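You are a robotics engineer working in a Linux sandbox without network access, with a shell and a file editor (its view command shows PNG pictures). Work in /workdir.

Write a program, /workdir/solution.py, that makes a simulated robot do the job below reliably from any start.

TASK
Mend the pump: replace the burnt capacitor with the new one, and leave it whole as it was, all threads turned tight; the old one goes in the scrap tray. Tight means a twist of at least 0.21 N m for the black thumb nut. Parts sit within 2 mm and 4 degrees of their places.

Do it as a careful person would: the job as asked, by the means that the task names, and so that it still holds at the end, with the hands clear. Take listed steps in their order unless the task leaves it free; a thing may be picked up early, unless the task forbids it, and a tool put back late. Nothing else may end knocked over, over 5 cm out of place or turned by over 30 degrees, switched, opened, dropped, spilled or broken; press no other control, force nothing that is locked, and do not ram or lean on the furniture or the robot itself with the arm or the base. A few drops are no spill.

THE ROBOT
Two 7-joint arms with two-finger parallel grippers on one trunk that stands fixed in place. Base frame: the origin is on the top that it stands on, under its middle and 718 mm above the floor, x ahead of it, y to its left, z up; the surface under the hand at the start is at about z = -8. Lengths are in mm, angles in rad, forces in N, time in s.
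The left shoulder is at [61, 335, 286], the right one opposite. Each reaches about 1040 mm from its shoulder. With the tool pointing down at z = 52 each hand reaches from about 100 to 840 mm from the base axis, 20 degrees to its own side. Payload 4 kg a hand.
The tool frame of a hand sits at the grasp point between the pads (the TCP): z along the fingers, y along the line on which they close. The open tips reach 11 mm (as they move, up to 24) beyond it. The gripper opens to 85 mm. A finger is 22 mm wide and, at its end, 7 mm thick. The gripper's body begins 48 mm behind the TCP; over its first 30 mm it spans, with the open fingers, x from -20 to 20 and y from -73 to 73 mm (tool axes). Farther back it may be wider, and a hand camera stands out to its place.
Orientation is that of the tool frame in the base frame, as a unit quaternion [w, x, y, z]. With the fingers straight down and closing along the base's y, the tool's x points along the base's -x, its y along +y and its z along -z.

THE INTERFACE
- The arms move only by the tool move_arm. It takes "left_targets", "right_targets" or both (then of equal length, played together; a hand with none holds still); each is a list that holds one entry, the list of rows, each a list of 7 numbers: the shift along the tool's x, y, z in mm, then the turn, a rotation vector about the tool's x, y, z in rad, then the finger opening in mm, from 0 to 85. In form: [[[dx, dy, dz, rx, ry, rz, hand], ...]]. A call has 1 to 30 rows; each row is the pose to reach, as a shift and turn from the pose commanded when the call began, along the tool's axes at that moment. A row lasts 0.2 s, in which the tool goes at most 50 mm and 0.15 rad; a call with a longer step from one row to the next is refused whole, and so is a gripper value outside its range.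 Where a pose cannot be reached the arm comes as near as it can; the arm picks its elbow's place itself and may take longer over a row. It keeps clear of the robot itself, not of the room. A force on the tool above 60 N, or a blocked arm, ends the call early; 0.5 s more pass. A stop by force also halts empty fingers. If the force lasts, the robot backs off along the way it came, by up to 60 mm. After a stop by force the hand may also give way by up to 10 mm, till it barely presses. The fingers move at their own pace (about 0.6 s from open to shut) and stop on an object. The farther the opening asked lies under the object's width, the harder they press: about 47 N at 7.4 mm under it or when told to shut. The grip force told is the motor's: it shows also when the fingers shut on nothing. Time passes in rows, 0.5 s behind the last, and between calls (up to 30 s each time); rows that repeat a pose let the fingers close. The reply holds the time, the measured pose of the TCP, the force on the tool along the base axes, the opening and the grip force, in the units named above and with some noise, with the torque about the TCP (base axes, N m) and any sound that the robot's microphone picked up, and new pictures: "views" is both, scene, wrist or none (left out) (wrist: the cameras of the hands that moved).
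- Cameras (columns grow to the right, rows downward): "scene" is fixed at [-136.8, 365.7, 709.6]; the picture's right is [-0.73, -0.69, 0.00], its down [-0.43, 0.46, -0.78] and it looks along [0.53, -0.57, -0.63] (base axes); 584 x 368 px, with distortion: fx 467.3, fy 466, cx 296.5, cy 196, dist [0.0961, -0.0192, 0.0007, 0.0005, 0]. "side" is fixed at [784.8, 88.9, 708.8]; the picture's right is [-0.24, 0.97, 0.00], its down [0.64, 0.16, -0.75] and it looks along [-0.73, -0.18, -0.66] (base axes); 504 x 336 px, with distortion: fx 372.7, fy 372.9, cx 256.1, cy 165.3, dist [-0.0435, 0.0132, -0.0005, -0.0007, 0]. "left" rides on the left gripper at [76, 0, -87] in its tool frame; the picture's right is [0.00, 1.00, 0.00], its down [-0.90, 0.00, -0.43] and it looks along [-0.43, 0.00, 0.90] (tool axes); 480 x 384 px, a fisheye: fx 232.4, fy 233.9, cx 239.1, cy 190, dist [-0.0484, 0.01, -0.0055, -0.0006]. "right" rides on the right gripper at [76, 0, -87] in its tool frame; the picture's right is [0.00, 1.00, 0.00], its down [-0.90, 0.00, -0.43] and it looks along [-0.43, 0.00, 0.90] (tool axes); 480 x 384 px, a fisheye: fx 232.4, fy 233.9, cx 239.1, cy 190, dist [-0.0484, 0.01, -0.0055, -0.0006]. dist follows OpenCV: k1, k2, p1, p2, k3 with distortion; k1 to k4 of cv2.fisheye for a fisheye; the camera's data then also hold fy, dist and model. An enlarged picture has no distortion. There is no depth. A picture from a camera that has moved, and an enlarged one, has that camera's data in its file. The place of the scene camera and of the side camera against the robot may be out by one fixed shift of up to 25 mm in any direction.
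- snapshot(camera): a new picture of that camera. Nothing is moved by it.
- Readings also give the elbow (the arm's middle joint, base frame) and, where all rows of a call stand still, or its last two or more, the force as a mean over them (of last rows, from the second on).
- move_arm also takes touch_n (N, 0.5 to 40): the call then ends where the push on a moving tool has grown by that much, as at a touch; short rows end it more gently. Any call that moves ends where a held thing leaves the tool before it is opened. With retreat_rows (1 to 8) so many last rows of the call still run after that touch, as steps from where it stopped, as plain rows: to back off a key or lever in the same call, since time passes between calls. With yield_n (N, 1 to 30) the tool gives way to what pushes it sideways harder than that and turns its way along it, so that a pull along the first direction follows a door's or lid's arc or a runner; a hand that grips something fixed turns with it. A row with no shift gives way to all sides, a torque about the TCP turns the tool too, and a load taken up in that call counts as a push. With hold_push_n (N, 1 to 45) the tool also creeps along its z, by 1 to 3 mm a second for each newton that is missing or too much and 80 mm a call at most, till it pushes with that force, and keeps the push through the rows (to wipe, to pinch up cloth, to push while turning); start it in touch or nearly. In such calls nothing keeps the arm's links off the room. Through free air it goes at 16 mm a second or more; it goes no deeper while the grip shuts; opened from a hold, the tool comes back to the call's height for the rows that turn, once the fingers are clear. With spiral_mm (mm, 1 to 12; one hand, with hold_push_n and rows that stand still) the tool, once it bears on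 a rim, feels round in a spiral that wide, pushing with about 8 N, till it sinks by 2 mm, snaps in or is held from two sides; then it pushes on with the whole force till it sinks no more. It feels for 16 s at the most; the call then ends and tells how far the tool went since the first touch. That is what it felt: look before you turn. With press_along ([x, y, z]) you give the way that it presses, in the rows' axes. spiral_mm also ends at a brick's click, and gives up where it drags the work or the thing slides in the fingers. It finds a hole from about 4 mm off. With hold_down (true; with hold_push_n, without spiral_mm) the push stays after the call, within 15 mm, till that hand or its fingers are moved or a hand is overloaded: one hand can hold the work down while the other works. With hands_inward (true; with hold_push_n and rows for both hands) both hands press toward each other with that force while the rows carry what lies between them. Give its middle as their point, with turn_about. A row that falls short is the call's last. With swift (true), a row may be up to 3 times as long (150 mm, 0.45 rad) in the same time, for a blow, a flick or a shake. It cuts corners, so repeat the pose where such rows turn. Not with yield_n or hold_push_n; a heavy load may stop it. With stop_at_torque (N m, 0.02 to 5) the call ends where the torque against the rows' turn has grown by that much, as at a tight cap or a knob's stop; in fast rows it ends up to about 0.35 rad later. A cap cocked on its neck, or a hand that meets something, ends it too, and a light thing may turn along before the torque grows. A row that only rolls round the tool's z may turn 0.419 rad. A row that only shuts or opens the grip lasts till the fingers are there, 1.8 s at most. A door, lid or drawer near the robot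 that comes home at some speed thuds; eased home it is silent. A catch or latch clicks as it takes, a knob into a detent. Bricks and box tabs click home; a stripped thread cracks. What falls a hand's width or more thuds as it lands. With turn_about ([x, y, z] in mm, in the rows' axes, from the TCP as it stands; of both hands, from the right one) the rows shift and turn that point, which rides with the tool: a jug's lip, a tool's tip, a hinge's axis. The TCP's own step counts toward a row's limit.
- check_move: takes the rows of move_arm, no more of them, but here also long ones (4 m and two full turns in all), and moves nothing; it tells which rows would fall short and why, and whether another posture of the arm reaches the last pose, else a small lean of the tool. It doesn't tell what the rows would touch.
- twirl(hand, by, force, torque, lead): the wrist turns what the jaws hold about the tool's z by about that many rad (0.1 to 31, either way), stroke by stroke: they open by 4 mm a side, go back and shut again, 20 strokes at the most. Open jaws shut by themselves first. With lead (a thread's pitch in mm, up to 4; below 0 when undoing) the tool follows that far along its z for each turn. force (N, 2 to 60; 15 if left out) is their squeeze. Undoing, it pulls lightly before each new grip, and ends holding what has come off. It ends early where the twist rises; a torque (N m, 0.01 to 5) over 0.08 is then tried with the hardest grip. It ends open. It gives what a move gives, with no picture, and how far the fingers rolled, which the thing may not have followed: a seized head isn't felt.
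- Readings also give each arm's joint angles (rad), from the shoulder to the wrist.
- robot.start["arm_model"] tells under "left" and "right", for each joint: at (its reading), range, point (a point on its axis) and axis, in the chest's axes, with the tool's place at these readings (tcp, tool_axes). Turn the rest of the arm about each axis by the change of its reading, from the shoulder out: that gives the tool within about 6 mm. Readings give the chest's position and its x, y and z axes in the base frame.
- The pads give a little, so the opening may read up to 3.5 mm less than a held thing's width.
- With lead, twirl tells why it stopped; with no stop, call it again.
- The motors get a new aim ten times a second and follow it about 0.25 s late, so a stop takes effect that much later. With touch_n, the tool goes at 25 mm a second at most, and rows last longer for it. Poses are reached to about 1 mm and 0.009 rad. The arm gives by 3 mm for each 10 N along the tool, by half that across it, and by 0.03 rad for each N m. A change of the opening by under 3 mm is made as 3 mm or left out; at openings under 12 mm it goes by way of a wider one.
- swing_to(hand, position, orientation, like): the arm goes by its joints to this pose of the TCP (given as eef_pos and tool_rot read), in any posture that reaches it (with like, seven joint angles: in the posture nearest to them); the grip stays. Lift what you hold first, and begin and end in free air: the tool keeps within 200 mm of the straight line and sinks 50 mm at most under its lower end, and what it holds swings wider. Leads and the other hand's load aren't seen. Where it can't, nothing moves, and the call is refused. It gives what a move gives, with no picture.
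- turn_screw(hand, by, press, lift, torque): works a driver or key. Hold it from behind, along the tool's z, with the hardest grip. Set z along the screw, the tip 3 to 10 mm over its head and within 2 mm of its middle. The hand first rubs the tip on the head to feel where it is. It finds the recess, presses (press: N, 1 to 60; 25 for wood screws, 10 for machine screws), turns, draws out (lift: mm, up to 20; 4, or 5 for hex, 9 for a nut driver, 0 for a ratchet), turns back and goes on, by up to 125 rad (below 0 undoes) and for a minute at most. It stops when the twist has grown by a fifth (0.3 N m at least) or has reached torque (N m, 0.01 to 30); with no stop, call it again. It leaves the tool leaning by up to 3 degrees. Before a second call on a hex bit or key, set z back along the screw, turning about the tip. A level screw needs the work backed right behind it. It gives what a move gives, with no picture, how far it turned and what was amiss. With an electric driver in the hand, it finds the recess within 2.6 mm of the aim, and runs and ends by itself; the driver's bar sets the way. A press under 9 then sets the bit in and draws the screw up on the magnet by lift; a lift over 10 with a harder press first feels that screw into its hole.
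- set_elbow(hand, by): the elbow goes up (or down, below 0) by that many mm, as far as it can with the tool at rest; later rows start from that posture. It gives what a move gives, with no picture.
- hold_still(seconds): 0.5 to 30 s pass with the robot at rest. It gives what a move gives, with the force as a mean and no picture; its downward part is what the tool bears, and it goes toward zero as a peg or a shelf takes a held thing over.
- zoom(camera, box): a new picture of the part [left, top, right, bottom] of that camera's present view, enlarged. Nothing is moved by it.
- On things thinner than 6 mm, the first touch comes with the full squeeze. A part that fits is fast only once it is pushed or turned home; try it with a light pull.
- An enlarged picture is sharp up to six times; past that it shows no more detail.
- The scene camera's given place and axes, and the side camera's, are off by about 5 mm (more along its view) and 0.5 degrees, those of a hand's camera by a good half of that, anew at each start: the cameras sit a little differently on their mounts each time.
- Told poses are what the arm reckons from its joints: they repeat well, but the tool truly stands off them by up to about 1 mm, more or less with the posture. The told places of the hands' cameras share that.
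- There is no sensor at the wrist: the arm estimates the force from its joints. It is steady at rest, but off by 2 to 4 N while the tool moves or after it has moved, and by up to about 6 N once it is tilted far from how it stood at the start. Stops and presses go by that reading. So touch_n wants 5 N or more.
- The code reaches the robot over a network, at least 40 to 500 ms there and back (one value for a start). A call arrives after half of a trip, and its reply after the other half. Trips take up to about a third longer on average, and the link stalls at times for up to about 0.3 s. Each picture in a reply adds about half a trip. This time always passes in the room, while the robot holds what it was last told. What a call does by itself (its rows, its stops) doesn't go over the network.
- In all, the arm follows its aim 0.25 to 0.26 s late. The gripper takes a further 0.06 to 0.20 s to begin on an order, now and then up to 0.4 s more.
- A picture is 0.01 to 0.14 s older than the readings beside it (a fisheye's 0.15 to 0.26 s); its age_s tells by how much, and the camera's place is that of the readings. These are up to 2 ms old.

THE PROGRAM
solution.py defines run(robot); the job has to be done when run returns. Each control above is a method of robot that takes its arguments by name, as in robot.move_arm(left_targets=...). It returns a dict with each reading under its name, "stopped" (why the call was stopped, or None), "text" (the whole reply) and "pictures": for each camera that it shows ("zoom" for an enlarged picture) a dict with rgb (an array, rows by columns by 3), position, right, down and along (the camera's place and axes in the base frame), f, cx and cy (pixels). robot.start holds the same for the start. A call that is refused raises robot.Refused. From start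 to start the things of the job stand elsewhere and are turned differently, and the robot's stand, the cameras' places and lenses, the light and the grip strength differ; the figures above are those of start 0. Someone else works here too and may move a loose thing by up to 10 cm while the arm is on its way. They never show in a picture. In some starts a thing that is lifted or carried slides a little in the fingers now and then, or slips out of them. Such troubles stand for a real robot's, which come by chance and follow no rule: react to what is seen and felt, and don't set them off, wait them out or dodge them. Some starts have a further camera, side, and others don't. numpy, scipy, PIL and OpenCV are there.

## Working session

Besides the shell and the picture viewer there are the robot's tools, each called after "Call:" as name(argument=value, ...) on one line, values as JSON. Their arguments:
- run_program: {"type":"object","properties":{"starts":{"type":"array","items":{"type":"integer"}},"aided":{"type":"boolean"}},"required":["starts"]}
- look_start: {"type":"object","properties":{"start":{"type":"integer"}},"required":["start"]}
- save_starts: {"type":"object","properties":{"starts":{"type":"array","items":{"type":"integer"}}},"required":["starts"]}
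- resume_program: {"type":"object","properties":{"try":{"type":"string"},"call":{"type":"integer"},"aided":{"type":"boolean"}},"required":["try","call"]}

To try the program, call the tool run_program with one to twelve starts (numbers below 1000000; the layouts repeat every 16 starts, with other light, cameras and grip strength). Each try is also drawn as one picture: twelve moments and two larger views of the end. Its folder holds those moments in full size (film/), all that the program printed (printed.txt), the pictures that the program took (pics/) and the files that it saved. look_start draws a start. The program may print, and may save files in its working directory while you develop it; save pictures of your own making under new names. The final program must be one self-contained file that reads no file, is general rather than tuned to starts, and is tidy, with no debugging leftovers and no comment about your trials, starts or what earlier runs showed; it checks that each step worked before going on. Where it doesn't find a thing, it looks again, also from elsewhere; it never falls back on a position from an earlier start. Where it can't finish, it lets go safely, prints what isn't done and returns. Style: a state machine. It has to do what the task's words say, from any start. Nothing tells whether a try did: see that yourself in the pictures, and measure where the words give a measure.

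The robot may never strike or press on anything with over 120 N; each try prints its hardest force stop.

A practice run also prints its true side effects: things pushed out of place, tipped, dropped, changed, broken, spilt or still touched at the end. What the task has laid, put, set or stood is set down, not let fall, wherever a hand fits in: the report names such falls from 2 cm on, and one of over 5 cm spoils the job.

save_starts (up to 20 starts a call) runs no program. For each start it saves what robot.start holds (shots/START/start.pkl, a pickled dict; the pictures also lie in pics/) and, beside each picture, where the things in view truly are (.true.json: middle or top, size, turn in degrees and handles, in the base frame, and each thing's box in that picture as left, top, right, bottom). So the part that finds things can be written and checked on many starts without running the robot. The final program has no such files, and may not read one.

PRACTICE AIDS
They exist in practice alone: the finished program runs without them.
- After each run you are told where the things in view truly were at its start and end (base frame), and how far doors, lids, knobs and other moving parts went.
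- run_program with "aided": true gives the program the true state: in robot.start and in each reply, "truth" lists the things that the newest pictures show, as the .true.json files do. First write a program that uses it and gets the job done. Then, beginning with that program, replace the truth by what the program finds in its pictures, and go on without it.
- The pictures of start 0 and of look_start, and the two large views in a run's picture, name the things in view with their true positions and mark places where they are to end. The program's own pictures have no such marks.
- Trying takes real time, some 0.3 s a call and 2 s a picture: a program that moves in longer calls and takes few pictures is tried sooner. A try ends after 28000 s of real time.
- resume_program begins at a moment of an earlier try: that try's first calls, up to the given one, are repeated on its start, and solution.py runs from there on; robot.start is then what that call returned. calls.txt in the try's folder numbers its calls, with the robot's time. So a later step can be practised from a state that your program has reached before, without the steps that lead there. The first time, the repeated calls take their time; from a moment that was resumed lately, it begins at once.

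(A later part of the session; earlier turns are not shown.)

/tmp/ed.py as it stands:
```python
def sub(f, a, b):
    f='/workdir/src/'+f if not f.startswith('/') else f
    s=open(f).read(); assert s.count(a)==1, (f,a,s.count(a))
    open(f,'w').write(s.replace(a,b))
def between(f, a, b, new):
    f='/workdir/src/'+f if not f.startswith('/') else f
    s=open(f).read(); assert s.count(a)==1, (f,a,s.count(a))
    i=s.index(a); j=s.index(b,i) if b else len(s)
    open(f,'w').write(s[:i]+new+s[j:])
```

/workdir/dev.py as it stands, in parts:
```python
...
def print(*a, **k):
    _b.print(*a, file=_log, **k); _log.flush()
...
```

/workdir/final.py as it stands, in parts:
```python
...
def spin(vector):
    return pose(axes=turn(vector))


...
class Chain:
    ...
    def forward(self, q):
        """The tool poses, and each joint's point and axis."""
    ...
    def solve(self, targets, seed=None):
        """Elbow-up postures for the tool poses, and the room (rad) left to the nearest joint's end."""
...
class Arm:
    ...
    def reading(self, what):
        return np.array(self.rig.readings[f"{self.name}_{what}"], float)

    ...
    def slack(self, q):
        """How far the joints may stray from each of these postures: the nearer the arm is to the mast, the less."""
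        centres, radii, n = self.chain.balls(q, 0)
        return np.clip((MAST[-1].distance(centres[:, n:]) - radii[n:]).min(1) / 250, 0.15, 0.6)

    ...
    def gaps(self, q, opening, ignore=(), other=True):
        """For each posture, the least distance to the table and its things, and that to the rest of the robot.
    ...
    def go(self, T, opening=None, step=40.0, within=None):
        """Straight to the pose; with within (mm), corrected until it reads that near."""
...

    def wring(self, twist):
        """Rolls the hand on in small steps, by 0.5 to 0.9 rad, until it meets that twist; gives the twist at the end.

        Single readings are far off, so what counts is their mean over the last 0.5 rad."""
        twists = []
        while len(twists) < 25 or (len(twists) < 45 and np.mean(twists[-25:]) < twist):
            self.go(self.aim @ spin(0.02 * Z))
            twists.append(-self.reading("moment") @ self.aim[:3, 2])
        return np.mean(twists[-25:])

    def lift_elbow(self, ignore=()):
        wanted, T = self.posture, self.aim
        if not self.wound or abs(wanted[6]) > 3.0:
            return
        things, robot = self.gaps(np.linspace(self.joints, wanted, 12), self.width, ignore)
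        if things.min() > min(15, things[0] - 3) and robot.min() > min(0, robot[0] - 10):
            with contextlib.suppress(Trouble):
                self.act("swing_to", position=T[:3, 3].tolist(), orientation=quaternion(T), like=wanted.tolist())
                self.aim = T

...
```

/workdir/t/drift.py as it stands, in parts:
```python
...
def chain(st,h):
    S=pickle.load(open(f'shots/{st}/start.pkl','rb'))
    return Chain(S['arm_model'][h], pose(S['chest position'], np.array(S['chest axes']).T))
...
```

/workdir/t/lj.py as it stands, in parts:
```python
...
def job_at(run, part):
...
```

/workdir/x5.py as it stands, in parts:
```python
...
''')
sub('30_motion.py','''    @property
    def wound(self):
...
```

```bash
cd /workdir && cat > t/pt.py <<'EOF'
import glob,re,math
out=[]
for f in sorted(glob.glob('runs/04[2-9]_*/log.txt')+glob.glob('runs/05*/log.txt')):
    P=[];state=''
    for l in open(f):
        if l.startswith('=='): state=l.split()[1]
        m=re.match(r'\s+place pump \[([^]]*)\] x \[([^]]*)\]',l)
        if m and state!='survey':
            p=[float(x) for x in m[1].split()]; x=[float(x) for x in m[2].split()]
            P.append((state,p,math.degrees(math.atan2(x[1],x[0]))))
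    if len(P)>3:
        d=(P[-1][2]-P[0][2]+180)%360-180
        out.append((abs(d),round(d),round(math.dist(P[0][1][:2],P[-1][1][:2]),1),round((P[-1][2]-P[-2][2]+180)%360-180),f.split('/')[1]))
out.sort(reverse=True)
print(len(out))
for o in out[:20]: print(*o[1:])
EOF
python3 t/pt.py; sed -n '560,625p' runs/052_start177/log.txt | cut -c1-200 | tail -42
```

```text
62
-6 1.7 -6 052_start177
-6 2.6 -6 047_start160
-2 2.1 -2 052_start188
-2 2.0 -1 051_start165
-1 0.7 -1 047_start157
-1 1.3 -1 051_start161
-1 0.7 -1 046_start144
-1 0.9 -1 046_start149
1 0.7 0 042_start138
-1 0.7 -1 042_start139
-1 0.1 -1 047_start156
1 0.2 1 042_start168
-1 1.4 -1 047_start184
1 0.6 1 042_start135
1 0.4 0 046_start151
-1 0.5 -1 052_start183
-1 0.9 -1 050_start167
-1 0.8 0 047_start159
-1 0.8 -1 052_start175
-1 0.5 -1 052_start176
  #371 move_arm right n=1  t=1164.5 p=[224.8, 30.6, 194.0] q=[2.01, 0.65, 1.37, 1.87, -0.68, 1.21, -2.53] F=[-1.0, -1.7, 1.5] M=[-0.04, -0.17, 0.64] w=26.9/48.8 
  #372 move_arm right n=1  t=1165.4 p=[224.8, 30.6, 193.9] q=[2.01, 0.65, 1.37, 1.87, -0.68, 1.21, -2.55] F=[-0.5, -1.1, 0.6] M=[-0.04, -0.07, 0.81] w=26.9/49.2 
  #373 move_arm right n=1  t=1166.2 p=[224.8, 30.6, 193.9] q=[2.01, 0.65, 1.38, 1.87, -0.69, 1.22, -2.56] F=[-0.1, -0.7, 0.5] M=[0.04, 0.01, 0.84] w=26.9/48.4 
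  #374 move_arm right n=1  t=1167.1 p=[224.9, 30.6, 193.9] q=[2.02, 0.65, 1.38, 1.87, -0.69, 1.22, -2.58] F=[-0.4, 0.2, 0.6] M=[0.09, 0.06, 0.84] w=26.9/48.8 
  #375 move_arm right n=1  t=1168.0 p=[224.9, 30.6, 193.9] q=[2.02, 0.66, 1.39, 1.87, -0.7, 1.22, -2.6] F=[-0.3, -0.3, 2.1] M=[0.1, 0.11, 0.6] w=26.9/48.2 
  #376 move_arm right n=1  t=1168.8 p=[224.9, 30.6, 193.9] q=[2.02, 0.66, 1.39, 1.87, -0.7, 1.23, -2.61] F=[-0.7, 0.4, 0.3] M=[0.15, -0.02, 0.68] w=27.3/48.4 
  #377 move_arm right n=1  t=1169.7 p=[224.9, 30.5, 193.9] q=[2.02, 0.66, 1.4, 1.87, -0.7, 1.23, -2.63] F=[0.0, 0.5, 1.0] M=[0.06, 0.01, 0.68] w=27.3/48.3 
  #378 move_arm right n=1  t=1170.5 p=[224.8, 30.5, 193.9] q=[2.02, 0.67, 1.4, 1.88, -0.7, 1.23, -2.64] F=[-1.3, 0.5, 1.5] M=[0.15, 0.02, 0.78] w=27.3/48.7 
  #379 move_arm right n=1  t=1171.4 p=[224.9, 30.6, 193.8] q=[2.02, 0.67, 1.4, 1.87, -0.71, 1.23, -2.66] F=[0.0, -0.2, 1.2] M=[-0.09, -0.1, 0.73] w=27.3/49.3 
  #380 move_arm right n=1  t=1172.2 p=[224.9, 30.6, 193.8] q=[2.02, 0.68, 1.41, 1.87, -0.71, 1.24, -2.68] F=[0.0, 0.9, 1.3] M=[-0.07, -0.08, 0.77] w=27.3/49.2 
  #381 move_arm right n=1  t=1173.1 p=[225.0, 30.6, 193.7] q=[2.02, 0.68, 1.42, 1.87, -0.72, 1.24, -2.7] F=[0.2, 0.0, 1.2] M=[0.07, 0.1, 0.69] w=27.3/48.5 
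  #382 move_arm right n=1  t=1173.9 p=[225.0, 30.6, 193.7] q=[2.02, 0.68, 1.42, 1.87, -0.72, 1.24, -2.71] F=[0.3, -0.3, 0.6] M=[-0.08, 0.06, 0.7] w=27.3/48.5 
  #383 move_arm right n=1  t=1174.8 p=[225.0, 30.6, 193.7] q=[2.02, 0.69, 1.42, 1.87, -0.72, 1.25, -2.73] F=[0.0, -0.2, 0.7] M=[0.08, 0.11, 0.71] w=27.7/48.4 
  #384 move_arm right n=1  t=1175.6 p=[225.0, 30.6, 193.6] q=[2.03, 0.69, 1.43, 1.87, -0.72, 1.25, -2.75] F=[-0.7, 0.2, 0.8] M=[0.01, -0.05, 0.71] w=27.7/49.4 
  #385 move_arm right n=1  t=1177.2 p=[225.0, 30.5, 193.6] q=[2.03, 0.7, 1.44, 1.87, -0.73, 1.26, -2.77] F=[-2.0, 2.4, 0.6] M=[-0.26, -0.4, 0.51] w=27.7/49.3 
  #386 move_arm right n=1  t=1178.8 p=[224.9, 30.5, 193.6] q=[2.03, 0.7, 1.44, 1.87, -0.73, 1.26, -2.78] F=[-1.7, 1.6, -1.5] M=[0.03, -0.28, 0.56] w=27.7/47.9 
  #387 move_arm right n=1  t=1179.7 p=[224.3, 30.4, 193.6] q=[2.03, 0.7, 1.44, 1.87, -0.74, 1.26, -2.8] F=[-3.2, 0.1, -0.6] M=[0.06, -0.08, 0.34] w=27.7/48.8 
  #388 move_arm right n=1  t=1180.5 p=[224.3, 30.7, 193.5] q=[2.03, 0.7, 1.45, 1.87, -0.74, 1.26, -2.82] F=[-4.4, 0.8, -3.0] M=[0.03, -0.19, 0.46] w=27.7/48.3 
  #389 move_arm right n=1  t=1181.4 p=[224.3, 31.4, 193.6] q=[2.03, 0.71, 1.45, 1.87, -0.74, 1.27, -2.83] F=[-2.9, 1.0, -2.8] M=[-0.01, -0.06, 0.48] w=27.7/48.8 
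  #390 move_arm right n=1  t=1182.2 p=[225.3, 31.4, 193.6] q=[2.03, 0.71, 1.46, 1.87, -0.75, 1.27, -2.85] F=[-1.6, 2.2, -4.4] M=[0.46, 0.06, 0.31] w=27.7/48.6 
  #391 move_arm right n=1  t=1183.1 p=[225.5, 30.7, 193.5] q=[2.03, 0.72, 1.46, 1.87, -0.75, 1.28, -2.87] F=[-2.7, 2.9, -2.3] M=[-0.19, -0.17, 0.39] w=27.7/48.6 
  #392 move_arm right n=1  t=1183.9 p=[224.5, 30.4, 193.5] q=[2.04, 0.72, 1.47, 1.88, -0.76, 1.28, -2.88] F=[-0.6, 0.6, -3.6] M=[0.06, 0.0, 0.44] w=27.7/49.3 
  #393 move_arm right n=1  t=1184.8 p=[224.0, 30.6, 193.5] q=[2.04, 0.72, 1.47, 1.88, -0.76, 1.28, -2.9] F=[-2.6, 0.2, -3.1] M=[0.12, 0.08, 0.47] w=27.7/48.9 
  #394 move_arm right n=1  t=1185.7 p=[223.7, 31.0, 193.5] q=[2.04, 0.73, 1.48, 1.88, -0.76, 1.28, -2.92] F=[-2.1, 0.2, -2.7] M=[0.1, 0.39, 0.36] w=27.7/49.3 
  #395 move_arm right n=1  t=1188.5 p=[223.5, 31.0, 192.1] q=[2.04, 0.73, 1.48, 1.88, -0.77, 1.28, -2.93] F=[-0.8, 0.1, 1.5] M=[0.0, 0.03, 0.05] w=50.3/0.2 
  #396 move_arm right n=2  t=1189.5 p=[224.6, 30.7, 244.2] q=[2.08, 0.74, 1.64, 1.78, -0.74, 1.46, -2.92] F=[1.9, 1.2, 2.2] M=[-0.12, 0.32, 0.07] w=49.9/0.0 
  #397 move_arm right n=14  t=1193.1 p=[225.9, 44.8, 244.3] q=[1.95, 0.47, 1.16, 1.74, -0.45, 1.23, -1.58] F=[-0.7, -1.9, 0.8] M=[0.37, -0.05, 0.02] w=50.3/0.0 
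  #398 swing_to right n=0  t=1196.9 p=[225.9, 45.0, 244.2] q=[1.15, 0.3, 0.0, 1.71, -0.0, 1.13, -2.05] F=[-1.0, -0.8, 0.9] M=[0.16, -0.12, 0.03] w=50.3/0.1 
  #399 move_arm right n=14  t=1200.4 p=[225.2, 59.4, 244.5] q=[0.92, 0.35, -0.34, 1.66, 0.13, 1.15, -0.5] F=[-0.9, 0.7, 3.3] M=[-0.15, -0.08, 0.13] w=50.3/0.0 
  #400 move_arm right n=14  t=1203.8 p=[226.3, 73.2, 244.2] q=[0.69, 0.45, -0.72, 1.61, 0.32, 1.2, 1.0] F=[-0.8, -1.2, 1.1] M=[0.16, -0.13, 0.02] w=50.3/0.1 
  #401 swing_to right n=0  t=1206.5 p=[225.4, 73.1, 244.5] q=[1.17, 0.36, -0.02, 1.62, 0.01, 1.16, 1.29] F=[-0.9, -1.0, 0.4] M=[0.09, -0.15, -0.01] w=50.3/0.0 
  #402 move_arm right n=15  t=1210.1 p=[225.3, 87.1, 242.9] q=[0.92, 0.42, -0.41, 1.57, 0.18, 1.18, 2.84] F=[-1.7, 0.2, 1.3] M=[-0.2, -0.26, 0.08] w=50.3/0.0 
  picture v403_tighten_zr
  picture v404_tighten_zr
    fit nut 1 found 0.88 moved [ 0.02 -0.03 -2.31] turned [-0.05 -0.05 10.15]
   place pump [222.28  30.53 167.7 ] x [-0.02 -1.    0.  ] z [0. 0. 1.]
   place stud [222.28  30.53 167.7 ] x [-0.02 -1.    0.  ] z [0. 0. 1.]
   place cover [222.28  30.53 167.7 ] x [-0.02 -1.    0.  ] z [0. 0. 1.]
   place nut [222.28  30.53 167.7 ] x [-0.02 -1.    0.  ] z [0. 0. 1.]
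   place new [223.21  70.26 113.1 ] x [-0.02 -1.    0.  ] z [0. 0. 1.]
== finish #404 t=1210.1 main=right size=0.944 table=-5.5 cpu=165
  #405 move_arm right n=10  t=1214.1 p=[460.4, -160.0, 320.6] q=[0.35, 0.3, -0.06, 1.45, 0.02, 1.39, 2.87] F=[-2.7, 0.0, 2.4] M=[0.01, -0.25, 0.08] w=50.3/0.1 
```

View /workdir/runs/052_start177/film.png

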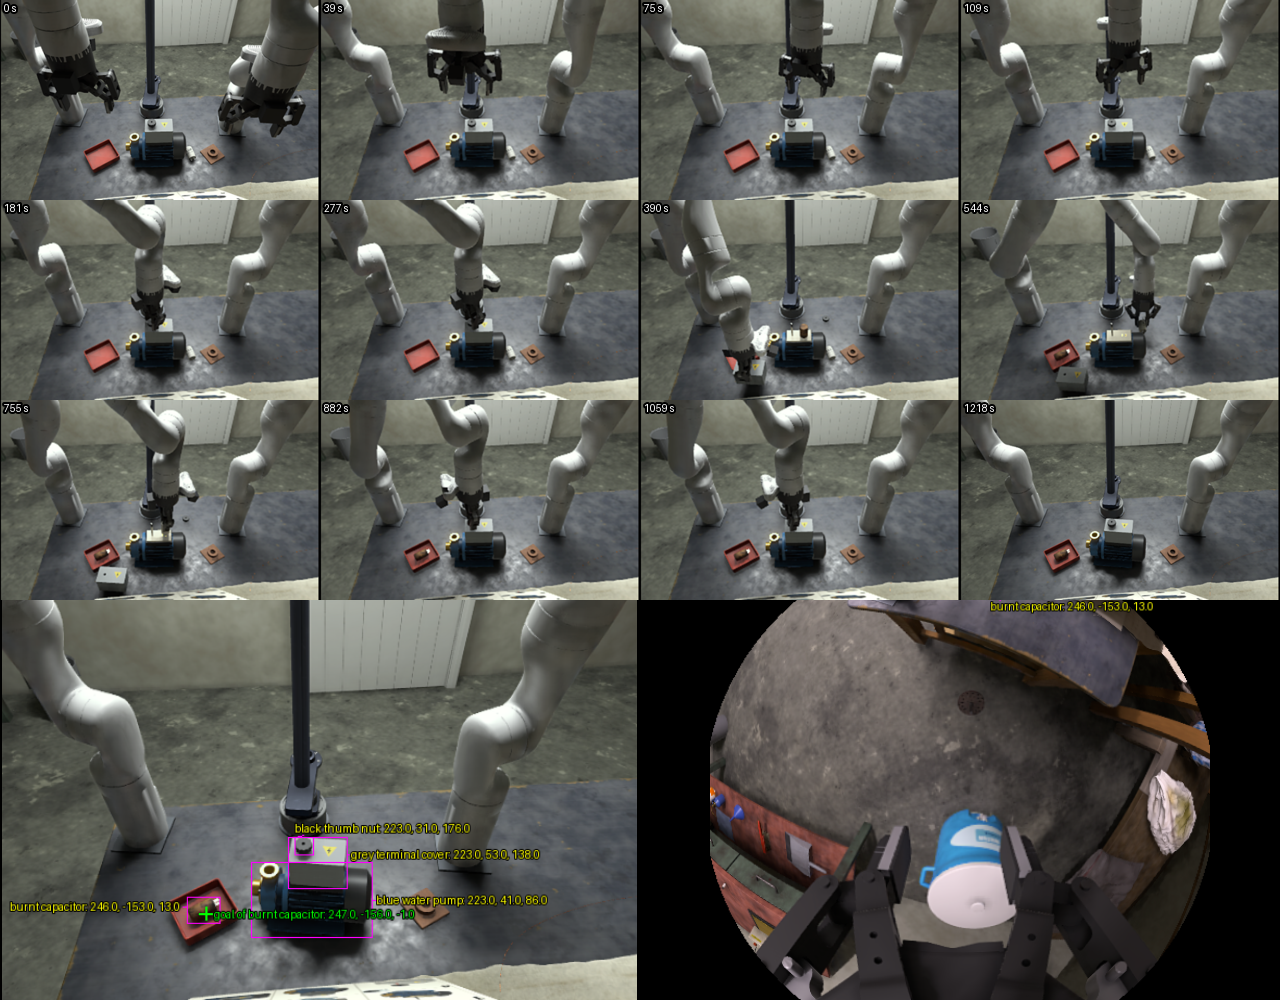

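```bash
cd /workdir && cat t/cb.py; cat > t/wr.py <<'EOF'
import glob,re,numpy as np
np.set_printoptions(precision=2,suppress=True,linewidth=250)
runs=[]
for f in sorted(glob.glob('runs/04[4-9]_*/log.txt')+glob.glob('runs/05*/log.txt')):
    t=open(f).read()
    for part in t.split('== tighten')[1:]:
        part=part.split('\n==')[0]
        part=part.split(' twirl ')[-1]
        I,G=[],[]
        for l in part.split('\n'):
            m=re.match(r'\s+#\d+ move_arm \w+ n=1 .* M=\[([^]]*)\] w=([\d.]+)/([\d.]+)',l)
            if m: (G if float(m[3])>5 else I).append(float(m[1].split(',')[2])) if not (G and float(m[3])<5) else None
        if len(I)>=25 and len(G)>=25: runs.append((f.split('/')[1],np.array(I[:25]),np.array(G[1:])))
print(len(runs))
for n in (1,3,5,8,12,16,20):
    d=np.concatenate([np.convolve(I,np.ones(n)/n,'valid')-I.mean() for _,I,_ in runs])
    print(n,'std %.3f max %.3f'%(d.std(),np.abs(d).max()))
for name,I,G in runs: print(name,'%.2f'%I.mean(),len(G),((G-I.mean())*10).round().astype(int))
EOF
python3 t/wr.py
```

```text
import glob,re,sys,numpy as np
np.set_printoptions(precision=1,suppress=True,linewidth=200)
num=lambda s:np.array([float(x) for x in re.findall(r'-?[\d.]+(?:e-?\d+)?',s)])
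for f in sorted(glob.glob(f'runs/{sys.argv[1]}/log.txt')):
    st='';out=[];tw=[]
    for l in open(f):
        if l.startswith('=='): st=l.split()[1]
        if 'fit board' in l: out.append('board '+' '.join(l.split()[4:]).split('turned')[0])
        if st=='fit_cover' and "'touch_n': 12" in l: out.append(str(num(re.search(r' p=\[([^]]*)\]',l)[1])))
        if st=='tighten' and 'move_arm' in l and ' n=1 ' in l:
            w=num(re.search(r' w=(\S*)',l)[1]); tw.append((w[1]>5,num(re.search(r' M=\[([^]]*)\]',l)[1])[2]))
    tw=np.array(tw)
    if len(tw):
        g=tw[tw[:,0]>0,1][1:]; o=tw[tw[:,0]==0,1][-26:-1]
        out.append(f'| wring {len(g)} {g[-25:].mean()-o.mean():.2f} max {g.max():.2f}')
    print(f.split('/')[1],*out)
25
1 std 0.059 max 0.196
3 std 0.046 max 0.139
5 std 0.039 max 0.113
8 std 0.030 max 0.086
12 std 0.023 max 0.065
16 std 0.017 max 0.044
20 std 0.011 max 0.028
049_start167 0.11 25 [4 3 6 3 6 4 7 3 6 7 4 2 5 5 4 5 5 6 7 5 4 5 6 5 6]
050_start167 0.15 45 [ 3  6  6  5  4  4  3  3  4  5  4  3  4  3  3  1  3  3  1  2  1 -1 -2  0  1  2  1  0  2  2  4  5  4  5  4  3  6  3  6  4  5  5  4  3  5]
051_start161 0.03 44 [5 2 5 5 2 2 5 5 3 4 4 3 4 3 2 3 4 3 2 3 3 3 3 3 0 2 1 0 0 2 2 4 4 6 5 6 4 7 6 3 6 7 5 7]
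051_start162 0.03 25 [1 2 3 4 5 4 4 4 4 4 4 5 4 2 3 5 5 4 3 4 2 4 4 3 2]
051_start163 -0.08 27 [3 4 3 4 4 5 5 3 4 5 3 5 4 3 3 3 3 1 3 2 3 2 4 3 4 4 6]
051_start165 -0.03 45 [0 5 1 1 0 3 6 4 5 5 5 5 5 6 5 1 5 3 3 0 2 2 1 2 1 1 0 1 2 2 2 4 6 6 4 3 3 6 7 5 7 4 8 8 6]
051_start169 -0.08 25 [4 6 5 6 5 6 6 6 6 6 5 4 5 6 6 6 4 5 4 3 2 0 0 1 2]
051_start170 0.01 33 [ 2  3  3  3  1  2  2  1  0  0 -1 -1 -2  0  1  1  3  3  4  5  5  5  4  6  6  6  6  5  7  8  6  6  5]
051_start171 -0.04 25 [2 3 4 3 3 4 5 2 3 3 4 5 4 2 3 6 6 2 2 5 4 5 6 5 4]
051_start172 -0.03 25 [2 1 3 4 3 4 4 4 2 4 0 2 1 6 3 6 7 3 6 5 4 3 7 6 4]
051_start173 0.22 25 [1 5 3 4 7 7 7 4 6 4 6 4 4 5 6 5 5 6 5 3 3 4 2 4 4]
051_start174 0.04 25 [3 4 3 3 6 5 6 5 6 4 5 5 4 6 4 5 7 5 5 6 6 5 6 8 8]
051_start196 -0.26 29 [ 3  4  4  5  4  3  2  2  2  1  1  0 -1 -1  2  3  3  3  5  6  6  5  7  4  5  4  8  6  6]
052_start175 -0.11 25 [ 6  7  5  6  6  6  6  5  5  4  3  4  5  6  5  5  4  3  4  3  3  2 -1  2  3]
052_start176 -0.03 25 [4 5 5 4 4 4 2 5 3 6 3 6 6 6 4 7 6 8 6 7 7 5 6 6 6]
052_start177 0.09 25 [5 6 7 8 8 5 6 6 7 6 7 6 6 6 6 4 5 3 4 4 2 3 4 4 3]
052_start178 -0.01 25 [5 4 1 4 4 2 5 5 6 7 6 6 5 3 4 3 4 3 3 4 3 2 2 2 1]
052_start183 0.05 45 [ 4  1  3  5  6  6  6  6  5  3  4  1  3  5  3  2  0  4  1  3  2  4  2  1 -1  1  1 -2  3  3  4  5  2  4  5  5  5  7  7  6  6  3  7  5  6]
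052_start187 0.22 25 [3 3 4 4 5 6 5 6 4 5 6 5 6 6 6 5 6 5 4 7 5 7 6 5 7]
052_start188 -0.07 35 [1 5 3 6 6 4 3 3 4 4 3 4 3 2 3 1 3 2 3 3 3 3 3 3 3 2 3 3 4 5 5 6 7 4 7]
052_start199 -0.04 39 [ 3  3  4  7  5  5  5  4  4  3  5  2  4  4  2  3  2  2  1  0  1 -2  1  1  1  3  2  4  6  6  6  3  7  5  6  5  7  9  9]
052_start203 -0.01 25 [3 5 5 6 6 5 5 7 7 2 7 7 7 3 7 8 7 6 6 6 6 7 7 6 6]
052_start204 0.00 25 [7 6 7 8 6 6 7 7 7 7 2 4 6 6 6 6 6 6 5 5 6 3 5 3 3]
052_start212 -0.02 25 [8 7 8 5 8 5 5 7 7 5 5 4 5 5 7 7 6 5 5 2 4 4 3 2 3]
052_start216 -0.08 25 [4 3 6 5 6 6 5 7 5 5 6 4 3 5 2 4 4 3 2 3 3 3 1 2 1]
```

```bash
cd /workdir && cat >> t/wr.py <<'EOF'
for n in (12,15):
    out=[]
    for name,I,G in runs:
        m=np.convolve(G-I[:n].mean(),np.ones(n)/n,'valid'); k=np.argmax(m>=0.35) if (m>=0.35).any() else -1
        out.append((int(k+n) if k>=0 else -1, round(float(np.convolve(G-I.mean(),np.ones(n)/n,'valid')[k]),2)))
    print(n,out)
EOF
python3 t/wr.py | tail -2
```

```text
12 [(12, 0.46), (12, 0.42), (12, 0.38), (12, 0.37), (12, 0.41), (15, 0.4), (12, 0.55), (26, 0.41), (17, 0.38), (19, 0.37), (12, 0.48), (12, 0.45), (24, 0.36), (12, 0.52), (12, 0.42), (12, 0.64), (12, 0.45), (12, 0.43), (12, 0.46), (12, 0.37), (12, 0.42), (12, 0.54), (12, 0.62), (12, 0.61), (12, 0.51)]
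15 [(15, 0.46), (15, 0.4), (15, 0.37), (15, 0.36), (15, 0.39), (18, 0.38), (15, 0.55), (28, 0.4), (23, 0.39), (20, 0.37), (15, 0.48), (15, 0.46), (26, 0.35), (15, 0.52), (15, 0.44), (15, 0.63), (15, 0.44), (15, 0.41), (15, 0.49), (33, 0.37), (15, 0.4), (15, 0.55), (15, 0.62), (15, 0.6), (15, 0.48)]
```

```bash
cd /workdir && cat t/lj.py; ls runs/052_start204/*.pk | head -30; cat > /tmp/e.py <<'EOF'
import sys; sys.path.insert(0,'/workdir'); sys.path.insert(0,'/workdir/t')
from lj import *
job=job_at('052_start204','162_scrap_old')
job=job[1] if isinstance(job,tuple) else job
a=job.rig.arms[0]
for q in ([1.51, 0.86, 0.31, 1.36, 0.31, 0.88, -0.65],[1.82, 0.92, 0.51, 1.56, 0.64, 0.48, -1.69],[1.74, 0.89, 0.44, 1.54, 0.7, 0.52, -1.7]):
    q=np.array(q); T=a.chain.forward(q)[0][0]; w=a.chain.solve(T)[0][0]
    things,robot=a.gaps(np.linspace(q,w,12),29.2)
    print(q,w,'slack',a.slack(q),a.slack(w)); print(things.round()); print(robot.round())
    print((a.chain.forward(np.linspace(q,w,5))[0][:,:3,3]).round())
EOF
OMP_NUM_THREADS=1 python3 /tmp/e.py
```

```text
import sys; sys.path.insert(0,'/workdir')
from fake2 import *
import pickle
def job_at(run, part):
    st=int(run.split('start')[-1])%16
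    d=pickle.load(open(glob.glob(f'/workdir/runs/{run}/job*{part}*.pk')[0],'rb'))
    r,job=make(st); rig=job.rig
    job.size, job.places, rig.footprints, rig.table = d['size'], d['places'], d['footprints'], d['table']
    rig.solids = {k: [Solid(inverse(a), *h) for a, h in v] for k, v in d['solids'].items()}
    job.main, job.helper = rig.arms if d['main'] == 'left' else rig.arms[::-1]
    for a, v in zip(rig.arms, d['arms']):
        a.opening, a.holds, a.grasp, a.held_width, a.load, _, a.eye.correction = v
        rig.readings[a.name+'_grip_width']=a.held_width if a.holds else 85
    for k, v in d.get('more', {}).items(): setattr(job, k, v)
    return r,job
runs/052_start204/job000_survey.pk
runs/052_start204/job023_measure.pk
runs/052_start204/job067_unscrew.pk
runs/052_start204/job105_park_nut.pk
runs/052_start204/job111_take_cover.pk
runs/052_start204/job121_recover.pk
runs/052_start204/job125_take_cover.pk
runs/052_start204/job134_park_cover.pk
runs/052_start204/job136_recover.pk
runs/052_start204/job140_pull_old.pk
runs/052_start204/job162_scrap_old.pk
runs/052_start204/job169_recover.pk
runs/052_start204/job173_scrap_old.pk
runs/052_start204/job184_check_tray.pk
runs/052_start204/job188_pick_new.pk
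runs/052_start204/job205_hand_over.pk
runs/052_start204/job221_check_blades.pk
runs/052_start204/job227_plug_in.pk
runs/052_start204/job255_press_home.pk
runs/052_start204/job267_take_cover.pk
runs/052_start204/job280_fit_cover.pk
runs/052_start204/job294_take_nut.pk
runs/052_start204/job301_start_nut.pk
runs/052_start204/job315_tighten.pk
runs/052_start204/job405_finish.pk
runs/052_start204/start.pk
[ 1.51  0.86  0.31  1.36  0.31  0.88 -0.65] [ 1.34  0.85  0.    1.35  0.59  0.95 -0.84] slack [0.41] [0.6]
[38. 37. 36. 36. 35. 35. 35. 35. 36. 36. 37. 38.]
[60. 60. 61. 61. 61. 61. 61. 61. 61. 61. 60. 60.]
[[ 329. -215.  104.]
 [ 329. -213.  101.]
 [ 328. -212.  100.]
 [ 329. -213.  101.]
 [ 329. -215.  104.]]
[ 1.82  0.92  0.51  1.56  0.64  0.48 -1.69] [ 1.52  0.87  0.    1.55  1.17  0.73 -2.04] slack [0.15] [0.39]
[25. 20. 16. 13. 11. 11. 11. 12. 14. 16. 20. 25.]
[-15.  -6.   4.  13.  22.  22.  22.  22.  22.  22.  21.  20.]
[[ 279. -282.   93.]
 [ 278. -274.   83.]
 [ 278. -271.   80.]
 [ 278. -274.   83.]
 [ 279. -282.   93.]]
[ 1.74  0.89  0.44  1.54  0.7   0.52 -1.7 ] [ 1.48  0.86  0.    1.53  1.14  0.73 -1.98] slack [0.15] [0.44]
[36. 32. 29. 27. 26. 25. 25. 26. 27. 29. 32. 36.]
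[15. 22. 29. 29. 29. 28. 28. 28. 29. 29. 29. 30.]
[[ 300. -279.  104.]
 [ 300. -274.   97.]
 [ 299. -272.   94.]
 [ 299. -274.   97.]
 [ 300. -279.  104.]]
```

```bash
cd /workdir && cat > /tmp/e2.py <<'EOF'
from ed import *
sub('30_motion.py', """    def lift_elbow(self, ignore=()):
        wanted, T""", """    def lift_elbow(self, ignore=()):
        \"\"\"The hand sways as the elbow swings; the nearer the arm has come to the robot, the less room that needs.\"\"\"
        wanted, T""")
sub('30_motion.py', "if things.min() > min(15, things[0] - 3) and", "if things.min() > min(np.clip(robot[0], 4, 15), things[0] - 3) and")
between('30_motion.py', "    def wring(self, twist):", "    def lift_elbow", '''    def wring(self, twist):
        """Rolls the hand on in small steps, by 0.3 to 0.8 rad, until it meets that twist; gives the twist at the end.

        Single readings are far off, so what counts is their mean over the last 0.3 rad."""
        twists = []
        while len(twists) < 15 or (len(twists) < 40 and np.mean(twists[-15:]) < twist):
            self.go(self.aim @ spin(0.02 * Z))
            twists.append(-self.reading("moment") @ self.aim[:3, 2])
        return np.mean(twists[-15:])

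''')
EOF
PYTHONPATH=. python3 /tmp/e2.py && sed -i 's/o=tw\[tw\[:,0\]==0,1\]\[-26:-1\]/o=tw[tw[:,0]==0,1][-16:-1]/; s/g\[-25:\]/g[-15:]/' t/cb.py && awk 'length>120 {print FILENAME":"FNR": "$0}' src/*.py; cat src/*.py > final.py; OMP_NUM_THREADS=1 timeout 500 python3 t/dry.py 12 7; python3 mk.py go.py
```

```text
12 1 left {'r': 8, 'l': 8} 337 14s nut [ 325. -146.] cover [  43. -166.] press [-8. 15.] z[-0.7 -0.7 -0.4] meet [410. -66. 210.] TROUBLE tighten: the nut is not tight yet @['tighten']
7 1 left {'r': 8, 'l': 8} 329 23s nut [ 176. -192.] cover [ 116. -126.] press [-7. 14.] z[-0.3 -0.8 -0.5] meet [410. -66. 211.] TROUBLE tighten: the nut is not tight yet @['tighten']
```

Call:
run_program(starts=[179,181,182,185,186,189,190,193,220,228,232,236], aided=true)

```text
start 179: the program ran to its end; ended at 1007 s after 362 calls; force stops 0; side effects: none; picture: runs/053_start179/film.png
truly, at the start (base frame, mm): blue water pump middle [125.0, -3.0, 89.0], turned -104.0 degrees; grey terminal cover middle [128.0, 10.0, 145.0], turned -104.0 degrees; new capacitor middle [282.0, 221.0, 11.0], turned 134.0 degrees; black thumb nut middle [123.0, -13.0, 185.0], turned 63.0 degrees; scrap tray top [183.0, -240.0, -2.0], turned -73.0 degrees; water pump leaflet middle [468.0, -89.0, 117.0], turned -102.0 degrees; spares block middle [263.0, 165.0, 4.0], turned -92.0 degrees
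truly, at the end (base frame, mm): blue water pump middle [125.0, -3.0, 89.0], turned -104.0 degrees; grey terminal cover middle [128.0, 9.0, 145.0], turned -104.0 degrees; new capacitor middle [133.0, 27.0, 138.0], turned -103.0 degrees; black thumb nut middle [123.0, -13.0, 185.0], turned 3.0 degrees; burnt capacitor middle [184.0, -240.0, 12.0], turned 166.0 degrees; scrap tray top [183.0, -240.0, -2.0], turned -73.0 degrees
truly, parts that move: red side cutters handle turns from 0 (shut) to 38 (open) degrees: -0 at the start, -0 to -0 on the way, -0 at the end; orange side cutters handle turns from 0 (shut) to 38 (open) degrees: 0 at the start, 0 to 0 on the way, 0 at the end
END finish 1006.5 left

start 181: the program ran to its end; ended at 1056 s after 362 calls; force stops 0; side effects: none; picture: runs/053_start181/film.png
truly, at the start (base frame, mm): blue water pump middle [153.0, -109.0, 86.0], turned -68.0 degrees; grey terminal cover middle [148.0, -98.0, 141.0], turned -68.0 degrees; new capacitor middle [307.0, 75.0, 6.0], turned -143.0 degrees; black thumb nut middle [157.0, -119.0, 183.0], turned -100.0 degrees; scrap tray top [303.0, -297.0, -5.0], turned -81.0 degrees; water pump leaflet middle [474.0, -90.0, 115.0], turned -85.0 degrees; red side cutters middle [678.0, -40.0, 0.0], turned 50.0 degrees; red side cutters handle middle [688.0, -64.0, 0.0], turned to -0.0 degrees (shut 0.0, open 38.0)
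truly, at the end (base frame, mm): blue water pump middle [153.0, -110.0, 86.0], turned -68.0 degrees; grey terminal cover middle [149.0, -98.0, 141.0], turned -68.0 degrees; new capacitor middle [143.0, -82.0, 135.0], turned -68.0 degrees; black thumb nut middle [157.0, -120.0, 181.0], turned 65.0 degrees; burnt capacitor middle [303.0, -298.0, 10.0], turned -171.0 degrees; scrap tray top [303.0, -297.0, -5.0], turned -81.0 degrees
truly, parts that move: red side cutters handle turns from 0 (shut) to 38 (open) degrees: -0 at the start, -0 to -0 on the way, -0 at the end; orange side cutters handle turns from 0 (shut) to 38 (open) degrees: 0 at the start, 0 to 0 on the way, 0 at the end
END finish 1055.6 right

start 182: the program ran to its end; ended at 1082 s after 353 calls; force stops 0; side effects: none; picture: runs/053_start182/film.png
truly, at the start (base frame, mm): blue water pump middle [149.0, 31.0, 91.0], turned -105.0 degrees; grey terminal cover middle [152.0, 43.0, 149.0], turned -105.0 degrees; new capacitor middle [373.0, 149.0, 8.0], turned 146.0 degrees; black thumb nut middle [146.0, 20.0, 190.0], turned -10.0 degrees; scrap tray top [243.0, -222.0, -4.0], turned -73.0 degrees; water pump leaflet middle [453.0, -42.0, 122.0], turned -100.0 degrees; spares block middle [277.0, 188.0, 3.0], turned -112.0 degrees
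truly, at the end (base frame, mm): blue water pump middle [149.0, 30.0, 91.0], turned -105.0 degrees; grey terminal cover middle [152.0, 42.0, 148.0], turned -105.0 degrees; new capacitor middle [157.0, 60.0, 141.0], turned 75.0 degrees; black thumb nut middle [146.0, 19.0, 189.0], turned 159.0 degrees; burnt capacitor middle [245.0, -223.0, 12.0], turned -133.0 degrees; scrap tray top [243.0, -222.0, -4.0], turned -73.0 degrees
truly, parts that move: red side cutters handle turns from 0 (shut) to 38 (open) degrees: -0 at the start, -0 to -0 on the way, -0 at the end; orange side cutters handle turns from 0 (shut) to 38 (open) degrees: 0 at the start, 0 to 0 on the way, 0 at the end
END finish 1081.9 right

start 185: the program ran to its end; ended at 1089 s after 377 calls; force stops 0; side effects: none; picture: runs/053_start185/film.png
truly, at the start (base frame, mm): blue water pump middle [192.0, -43.0, 88.0], turned -98.0 degrees; grey terminal cover middle [194.0, -31.0, 142.0], turned -98.0 degrees; new capacitor middle [289.0, 163.0, 12.0], turned 76.0 degrees; black thumb nut middle [191.0, -54.0, 180.0], turned -98.0 degrees; scrap tray top [254.0, -263.0, -1.0], turned -104.0 degrees; water pump leaflet middle [461.0, 10.0, 120.0], turned -77.0 degrees; red side cutters middle [657.0, 88.0, 4.0], turned 58.0 degrees; scrap tray middle [254.0, -263.0, 9.0], turned -104.0 degrees; red side cutters handle middle [670.0, 65.0, 4.0], turned to 0.0 degrees (shut 0.0, open 38.0); work cloth middle [564.0, 258.0, -4.0], its own corners [[202.0, 583.0, -3.0], [431.0, -200.0, -4.0], [883.0, -33.0, -5.0], [711.0, 682.0, -4.0]], 100% lying open; spares block middle [229.0, 174.0, 5.0], turned -91.0 degrees
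truly, at the end (base frame, mm): blue water pump middle [192.0, -44.0, 88.0], turned -98.0 degrees; grey terminal cover middle [193.0, -32.0, 142.0], turned -98.0 degrees; new capacitor middle [196.0, -15.0, 135.0], turned 81.0 degrees; black thumb nut middle [190.0, -54.0, 180.0], turned -15.0 degrees; burnt capacitor middle [251.0, -269.0, 14.0], turned 166.0 degrees; scrap tray top [254.0, -263.0, -1.0], turned -104.0 degrees
truly, parts that move: red side cutters handle turns from 0 (shut) to 38 (open) degrees: 0 at the start, 0 to 0 on the way, 0 at the end; orange side cutters handle turns from 0 (shut) to 38 (open) degrees: -0 at the start, -0 to -0 on the way, -0 at the end
plug_in#211: the new capacitor has rolled in the fingers
END finish 1088.9 left

start 186: the program ran to its end; ended at 1079 s after 375 calls; force stops 0; side effects: none; picture: runs/053_start186/film.png
truly, at the start (base frame, mm): blue water pump middle [259.0, 14.0, 91.0], turned -108.0 degrees; grey terminal cover middle [263.0, 26.0, 145.0], turned -108.0 degrees; new capacitor middle [290.0, 211.0, 13.0], turned -10.0 degrees; black thumb nut middle [256.0, 4.0, 184.0], turned -108.0 degrees; scrap tray top [260.0, -241.0, 3.0], turned -85.0 degrees; water pump leaflet middle [471.0, -9.0, 126.0], turned -91.0 degrees; spares block middle [239.0, 208.0, 9.0], turned -98.0 degrees; work cloth middle [628.0, 208.0, -1.0], its own corners [[353.0, 609.0, 1.0], [391.0, -206.0, -1.0], [869.0, -151.0, -1.0], [871.0, 586.0, 0.0]], 100% lying open
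truly, at the end (base frame, mm): blue water pump middle [259.0, 14.0, 91.0], turned -108.0 degrees; grey terminal cover middle [264.0, 26.0, 145.0], turned -108.0 degrees; new capacitor middle [268.0, 42.0, 139.0], turned -109.0 degrees; black thumb nut middle [256.0, 4.0, 184.0], turned -21.0 degrees; burnt capacitor middle [258.0, -245.0, 17.0], turned -25.0 degrees; scrap tray top [260.0, -241.0, 3.0], turned -85.0 degrees
truly, parts that move: red side cutters handle turns from 0 (shut) to 38 (open) degrees: -0 at the start, -0 to -0 on the way, -0 at the end
END finish 1078.9 left

start 189: the program ran to its end; ended at 1112 s after 362 calls; force stops 0; side effects: none; picture: runs/053_start189/film.png
truly, at the start (base frame, mm): blue water pump middle [234.0, 30.0, 95.0], turned -110.0 degrees; grey terminal cover middle [239.0, 42.0, 150.0], turned -110.0 degrees; new capacitor middle [207.0, 297.0, 13.0], turned 86.0 degrees; black thumb nut middle [231.0, 20.0, 190.0], turned -110.0 degrees; scrap tray top [288.0, -216.0, 3.0], turned -97.0 degrees; water pump leaflet middle [476.0, 34.0, 125.0], turned -84.0 degrees; scrap tray middle [288.0, -216.0, 12.0], turned -97.0 degrees; spares block middle [202.0, 224.0, 9.0], turned -97.0 degrees
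truly, at the end (base frame, mm): blue water pump middle [234.0, 29.0, 95.0], turned -110.0 degrees; grey terminal cover middle [239.0, 41.0, 150.0], turned -110.0 degrees; new capacitor middle [245.0, 58.0, 143.0], turned 70.0 degrees; black thumb nut middle [231.0, 19.0, 190.0], turned -78.0 degrees; burnt capacitor middle [306.0, -223.0, 17.0], turned 158.0 degrees; scrap tray top [289.0, -215.0, 3.0], turned -97.0 degrees
truly, parts that move: red side cutters handle turns from 0 (shut) to 38 (open) degrees: -0 at the start, -0 to -0 on the way, -0 at the end; orange side cutters handle turns from 0 (shut) to 38 (open) degrees: 0 at the start, 0 to 0 on the way, 0 at the end
END finish 1111.9 left

start 190: the program ran to its end; ended at 1106 s after 388 calls; force stops 0; side effects: none; picture: runs/053_start190/film.png
truly, at the start (base frame, mm): blue water pump middle [225.0, -174.0, 94.0], turned -74.0 degrees; grey terminal cover middle [221.0, -161.0, 150.0], turned -74.0 degrees; new capacitor middle [340.0, 173.0, 12.0], turned 49.0 degrees; black thumb nut middle [228.0, -184.0, 190.0], turned -74.0 degrees; scrap tray top [226.0, -419.0, 1.0], turned -73.0 degrees; water pump leaflet middle [456.0, -208.0, 130.0], turned -95.0 degrees; scrap tray middle [226.0, -419.0, 11.0], turned -73.0 degrees
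truly, at the end (base frame, mm): blue water pump middle [225.0, -174.0, 94.0], turned -74.0 degrees; grey terminal cover middle [221.0, -162.0, 150.0], turned -74.0 degrees; new capacitor middle [216.0, -144.0, 143.0], turned -74.0 degrees; black thumb nut middle [228.0, -184.0, 190.0], turned 58.0 degrees; burnt capacitor middle [221.0, -420.0, 16.0], turned -44.0 degrees; scrap tray top [226.0, -419.0, 1.0], turned -73.0 degrees
truly, parts that move: red side cutters handle turns from 0 (shut) to 38 (open) degrees: -0 at the start, -0 to -0 on the way, -0 at the end; orange side cutters handle turns from 0 (shut) to 38 (open) degrees: 0 at the start, 0 to 0 on the way, 0 at the end
END finish 1105.7 left

start 193: the program ran to its end; ended at 1453 s after 505 calls; force stops 0; side effects: none; picture: runs/053_start193/film.png
truly, at the start (base frame, mm): blue water pump middle [223.0, 41.0, 86.0], turned -84.0 degrees; grey terminal cover middle [222.0, 53.0, 138.0], turned -84.0 degrees; new capacitor middle [220.0, 168.0, 9.0], turned -69.0 degrees; black thumb nut middle [224.0, 31.0, 177.0], turned -61.0 degrees; scrap tray top [247.0, -156.0, -1.0], turned -52.0 degrees; water pump leaflet middle [461.0, 74.0, 121.0], turned -81.0 degrees; scrap tray middle [247.0, -156.0, 7.0], turned -52.0 degrees
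truly, at the end (base frame, mm): blue water pump middle [224.0, 40.0, 86.0], turned -84.0 degrees; grey terminal cover middle [223.0, 53.0, 138.0], turned -84.0 degrees; new capacitor middle [221.0, 69.0, 132.0], turned -85.0 degrees; black thumb nut middle [225.0, 30.0, 176.0], turned 36.0 degrees; burnt capacitor middle [246.0, -150.0, 13.0], turned 38.0 degrees; scrap tray top [247.0, -156.0, -1.0], turned -52.0 degrees
truly, parts that move: red side cutters handle turns from 0 (shut) to 38 (open) degrees: -0 at the start, -0 to -0 on the way, -0 at the end; orange side cutters handle turns from 0 (shut) to 38 (open) degrees: 0 at the start, 0 to 0 on the way, 0 at the end
plug_in#223: the new slipped out of the right hand
recover#276: the new is not where it was
take_cover#380: the cover slipped out of the right hand
END finish 1453.0 right

start 220: the program ran to its end; ended at 890 s after 343 calls; force stops 0; side effects: none; picture: runs/053_start220/film.png
truly, at the start (base frame, mm): blue water pump middle [205.0, -75.0, 94.0], turned -90.0 degrees; grey terminal cover middle [205.0, -63.0, 149.0], turned -90.0 degrees; new capacitor middle [155.0, 151.0, 17.0], turned 155.0 degrees; black thumb nut middle [205.0, -86.0, 190.0], turned 106.0 degrees; scrap tray top [298.0, -288.0, 3.0], turned -52.0 degrees; water pump leaflet middle [469.0, -48.0, 131.0], turned -77.0 degrees; work cloth middle [568.0, 200.0, 0.0], its own corners [[202.0, 521.0, 1.0], [439.0, -259.0, 0.0], [890.0, -88.0, 0.0], [709.0, 626.0, 1.0]], 100% lying open; red side cutters middle [662.0, 31.0, 8.0], turned 59.0 degrees; red side cutters handle middle [676.0, 9.0, 8.0], turned to -0.0 degrees (shut 0.0, open 38.0); ball bearing middle [669.0, 301.0, 66.0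], turned -77.0 degrees; scrap tray middle [298.0, -288.0, 12.0], turned -52.0 degrees; spares block middle [202.0, 101.0, 10.0], turned -79.0 degrees; part wound stator middle [669.0, 299.0, 60.0], turned -77.0 degrees
truly, at the end (base frame, mm): blue water pump middle [205.0, -76.0, 94.0], turned -90.0 degrees; grey terminal cover middle [205.0, -64.0, 149.0], turned -90.0 degrees; new capacitor middle [205.0, -46.0, 143.0], turned -90.0 degrees; black thumb nut middle [205.0, -86.0, 188.0], turned 92.0 degrees; burnt capacitor middle [301.0, -289.0, 18.0], turned -113.0 degrees; scrap tray top [298.0, -288.0, 3.0], turned -52.0 degrees
truly, parts that move: red side cutters handle turns from 0 (shut) to 38 (open) degrees: -0 at the start, -0 to -0 on the way, -0 at the end; orange side cutters handle turns from 0 (shut) to 38 (open) degrees: -0 at the start, -0 to -0 on the way, -0 at the end
END finish 889.8 left

start 228: the program ran to its end; ended at 1054 s after 379 calls; force stops 0; side effects: none; picture: runs/053_start228/film.png
truly, at the start (base frame, mm): blue water pump middle [204.0, 372.0, 95.0], turned 72.0 degrees; grey terminal cover middle [199.0, 359.0, 156.0], turned 72.0 degrees; new capacitor middle [16.0, 66.0, 6.0], turned 69.0 degrees; black thumb nut middle [207.0, 384.0, 200.0], turned 72.0 degrees; scrap tray top [118.0, 634.0, -6.0], turned 63.0 degrees
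truly, at the end (base frame, mm): blue water pump middle [204.0, 372.0, 95.0], turned 72.0 degrees; grey terminal cover middle [200.0, 359.0, 156.0], turned 72.0 degrees; new capacitor middle [194.0, 341.0, 149.0], turned 73.0 degrees; black thumb nut middle [207.0, 384.0, 200.0], turned -117.0 degrees; burnt capacitor middle [121.0, 642.0, 10.0], turned 153.0 degrees; scrap tray top [118.0, 634.0, -6.0], turned 63.0 degrees
truly, parts that move: red side cutters handle turns from 0 (shut) to 38 (open) degrees: -0 at the start, -0 to -0 on the way, -0 at the end
pick_new#185: the new is not where it was
END finish 1054.3 left

start 232: the program ran to its end; ended at 1106 s after 361 calls; force stops 0; side effects: none; picture: runs/053_start232/film.png
truly, at the start (base frame, mm): blue water pump middle [131.0, 16.0, 97.0], turned 87.0 degrees; grey terminal cover middle [130.0, 3.0, 155.0], turned 87.0 degrees; new capacitor middle [-9.0, -88.0, 14.0], turned -93.0 degrees; black thumb nut middle [132.0, 28.0, 196.0], turned -95.0 degrees; scrap tray top [15.0, 203.0, 2.0], turned 90.0 degrees
truly, at the end (base frame, mm): blue water pump middle [130.0, 17.0, 97.0], turned 86.0 degrees; grey terminal cover middle [129.0, 4.0, 154.0], turned 86.0 degrees; new capacitor middle [128.0, -14.0, 149.0], turned -94.0 degrees; black thumb nut middle [131.0, 28.0, 195.0], turned 147.0 degrees; burnt capacitor middle [19.0, 201.0, 18.0], turned 90.0 degrees; scrap tray top [15.0, 203.0, 2.0], turned 90.0 degrees
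plug_in#219: the new capacitor has rolled in the fingers
END finish 1105.9 right

start 236: the program ran to its end; ended at 895 s after 352 calls; force stops 0; side effects: none; picture: runs/053_start236/film.png
truly, at the start (base frame, mm): blue water pump middle [205.0, -75.0, 94.0], turned -90.0 degrees; grey terminal cover middle [205.0, -63.0, 149.0], turned -90.0 degrees; new capacitor middle [155.0, 151.0, 17.0], turned 155.0 degrees; black thumb nut middle [205.0, -86.0, 190.0], turned 106.0 degrees; scrap tray top [298.0, -288.0, 3.0], turned -52.0 degrees; water pump leaflet middle [469.0, -48.0, 131.0], turned -77.0 degrees; scrap tray middle [298.0, -288.0, 12.0], turned -52.0 degrees
truly, at the end (base frame, mm): blue water pump middle [205.0, -76.0, 94.0], turned -90.0 degrees; grey terminal cover middle [205.0, -64.0, 149.0], turned -90.0 degrees; new capacitor middle [205.0, -46.0, 142.0], turned -90.0 degrees; black thumb nut middle [205.0, -86.0, 188.0], turned 89.0 degrees; burnt capacitor middle [297.0, -287.0, 18.0], turned -112.0 degrees; scrap tray top [298.0, -288.0, 3.0], turned -52.0 degrees
truly, parts that move: red side cutters handle turns from 0 (shut) to 38 (open) degrees: -0 at the start, -0 to -0 on the way, -0 at the end; orange side cutters handle turns from 0 (shut) to 38 (open) degrees: -0 at the start, -0 to -0 on the way, -0 at the end
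END finish 895.2 left
```

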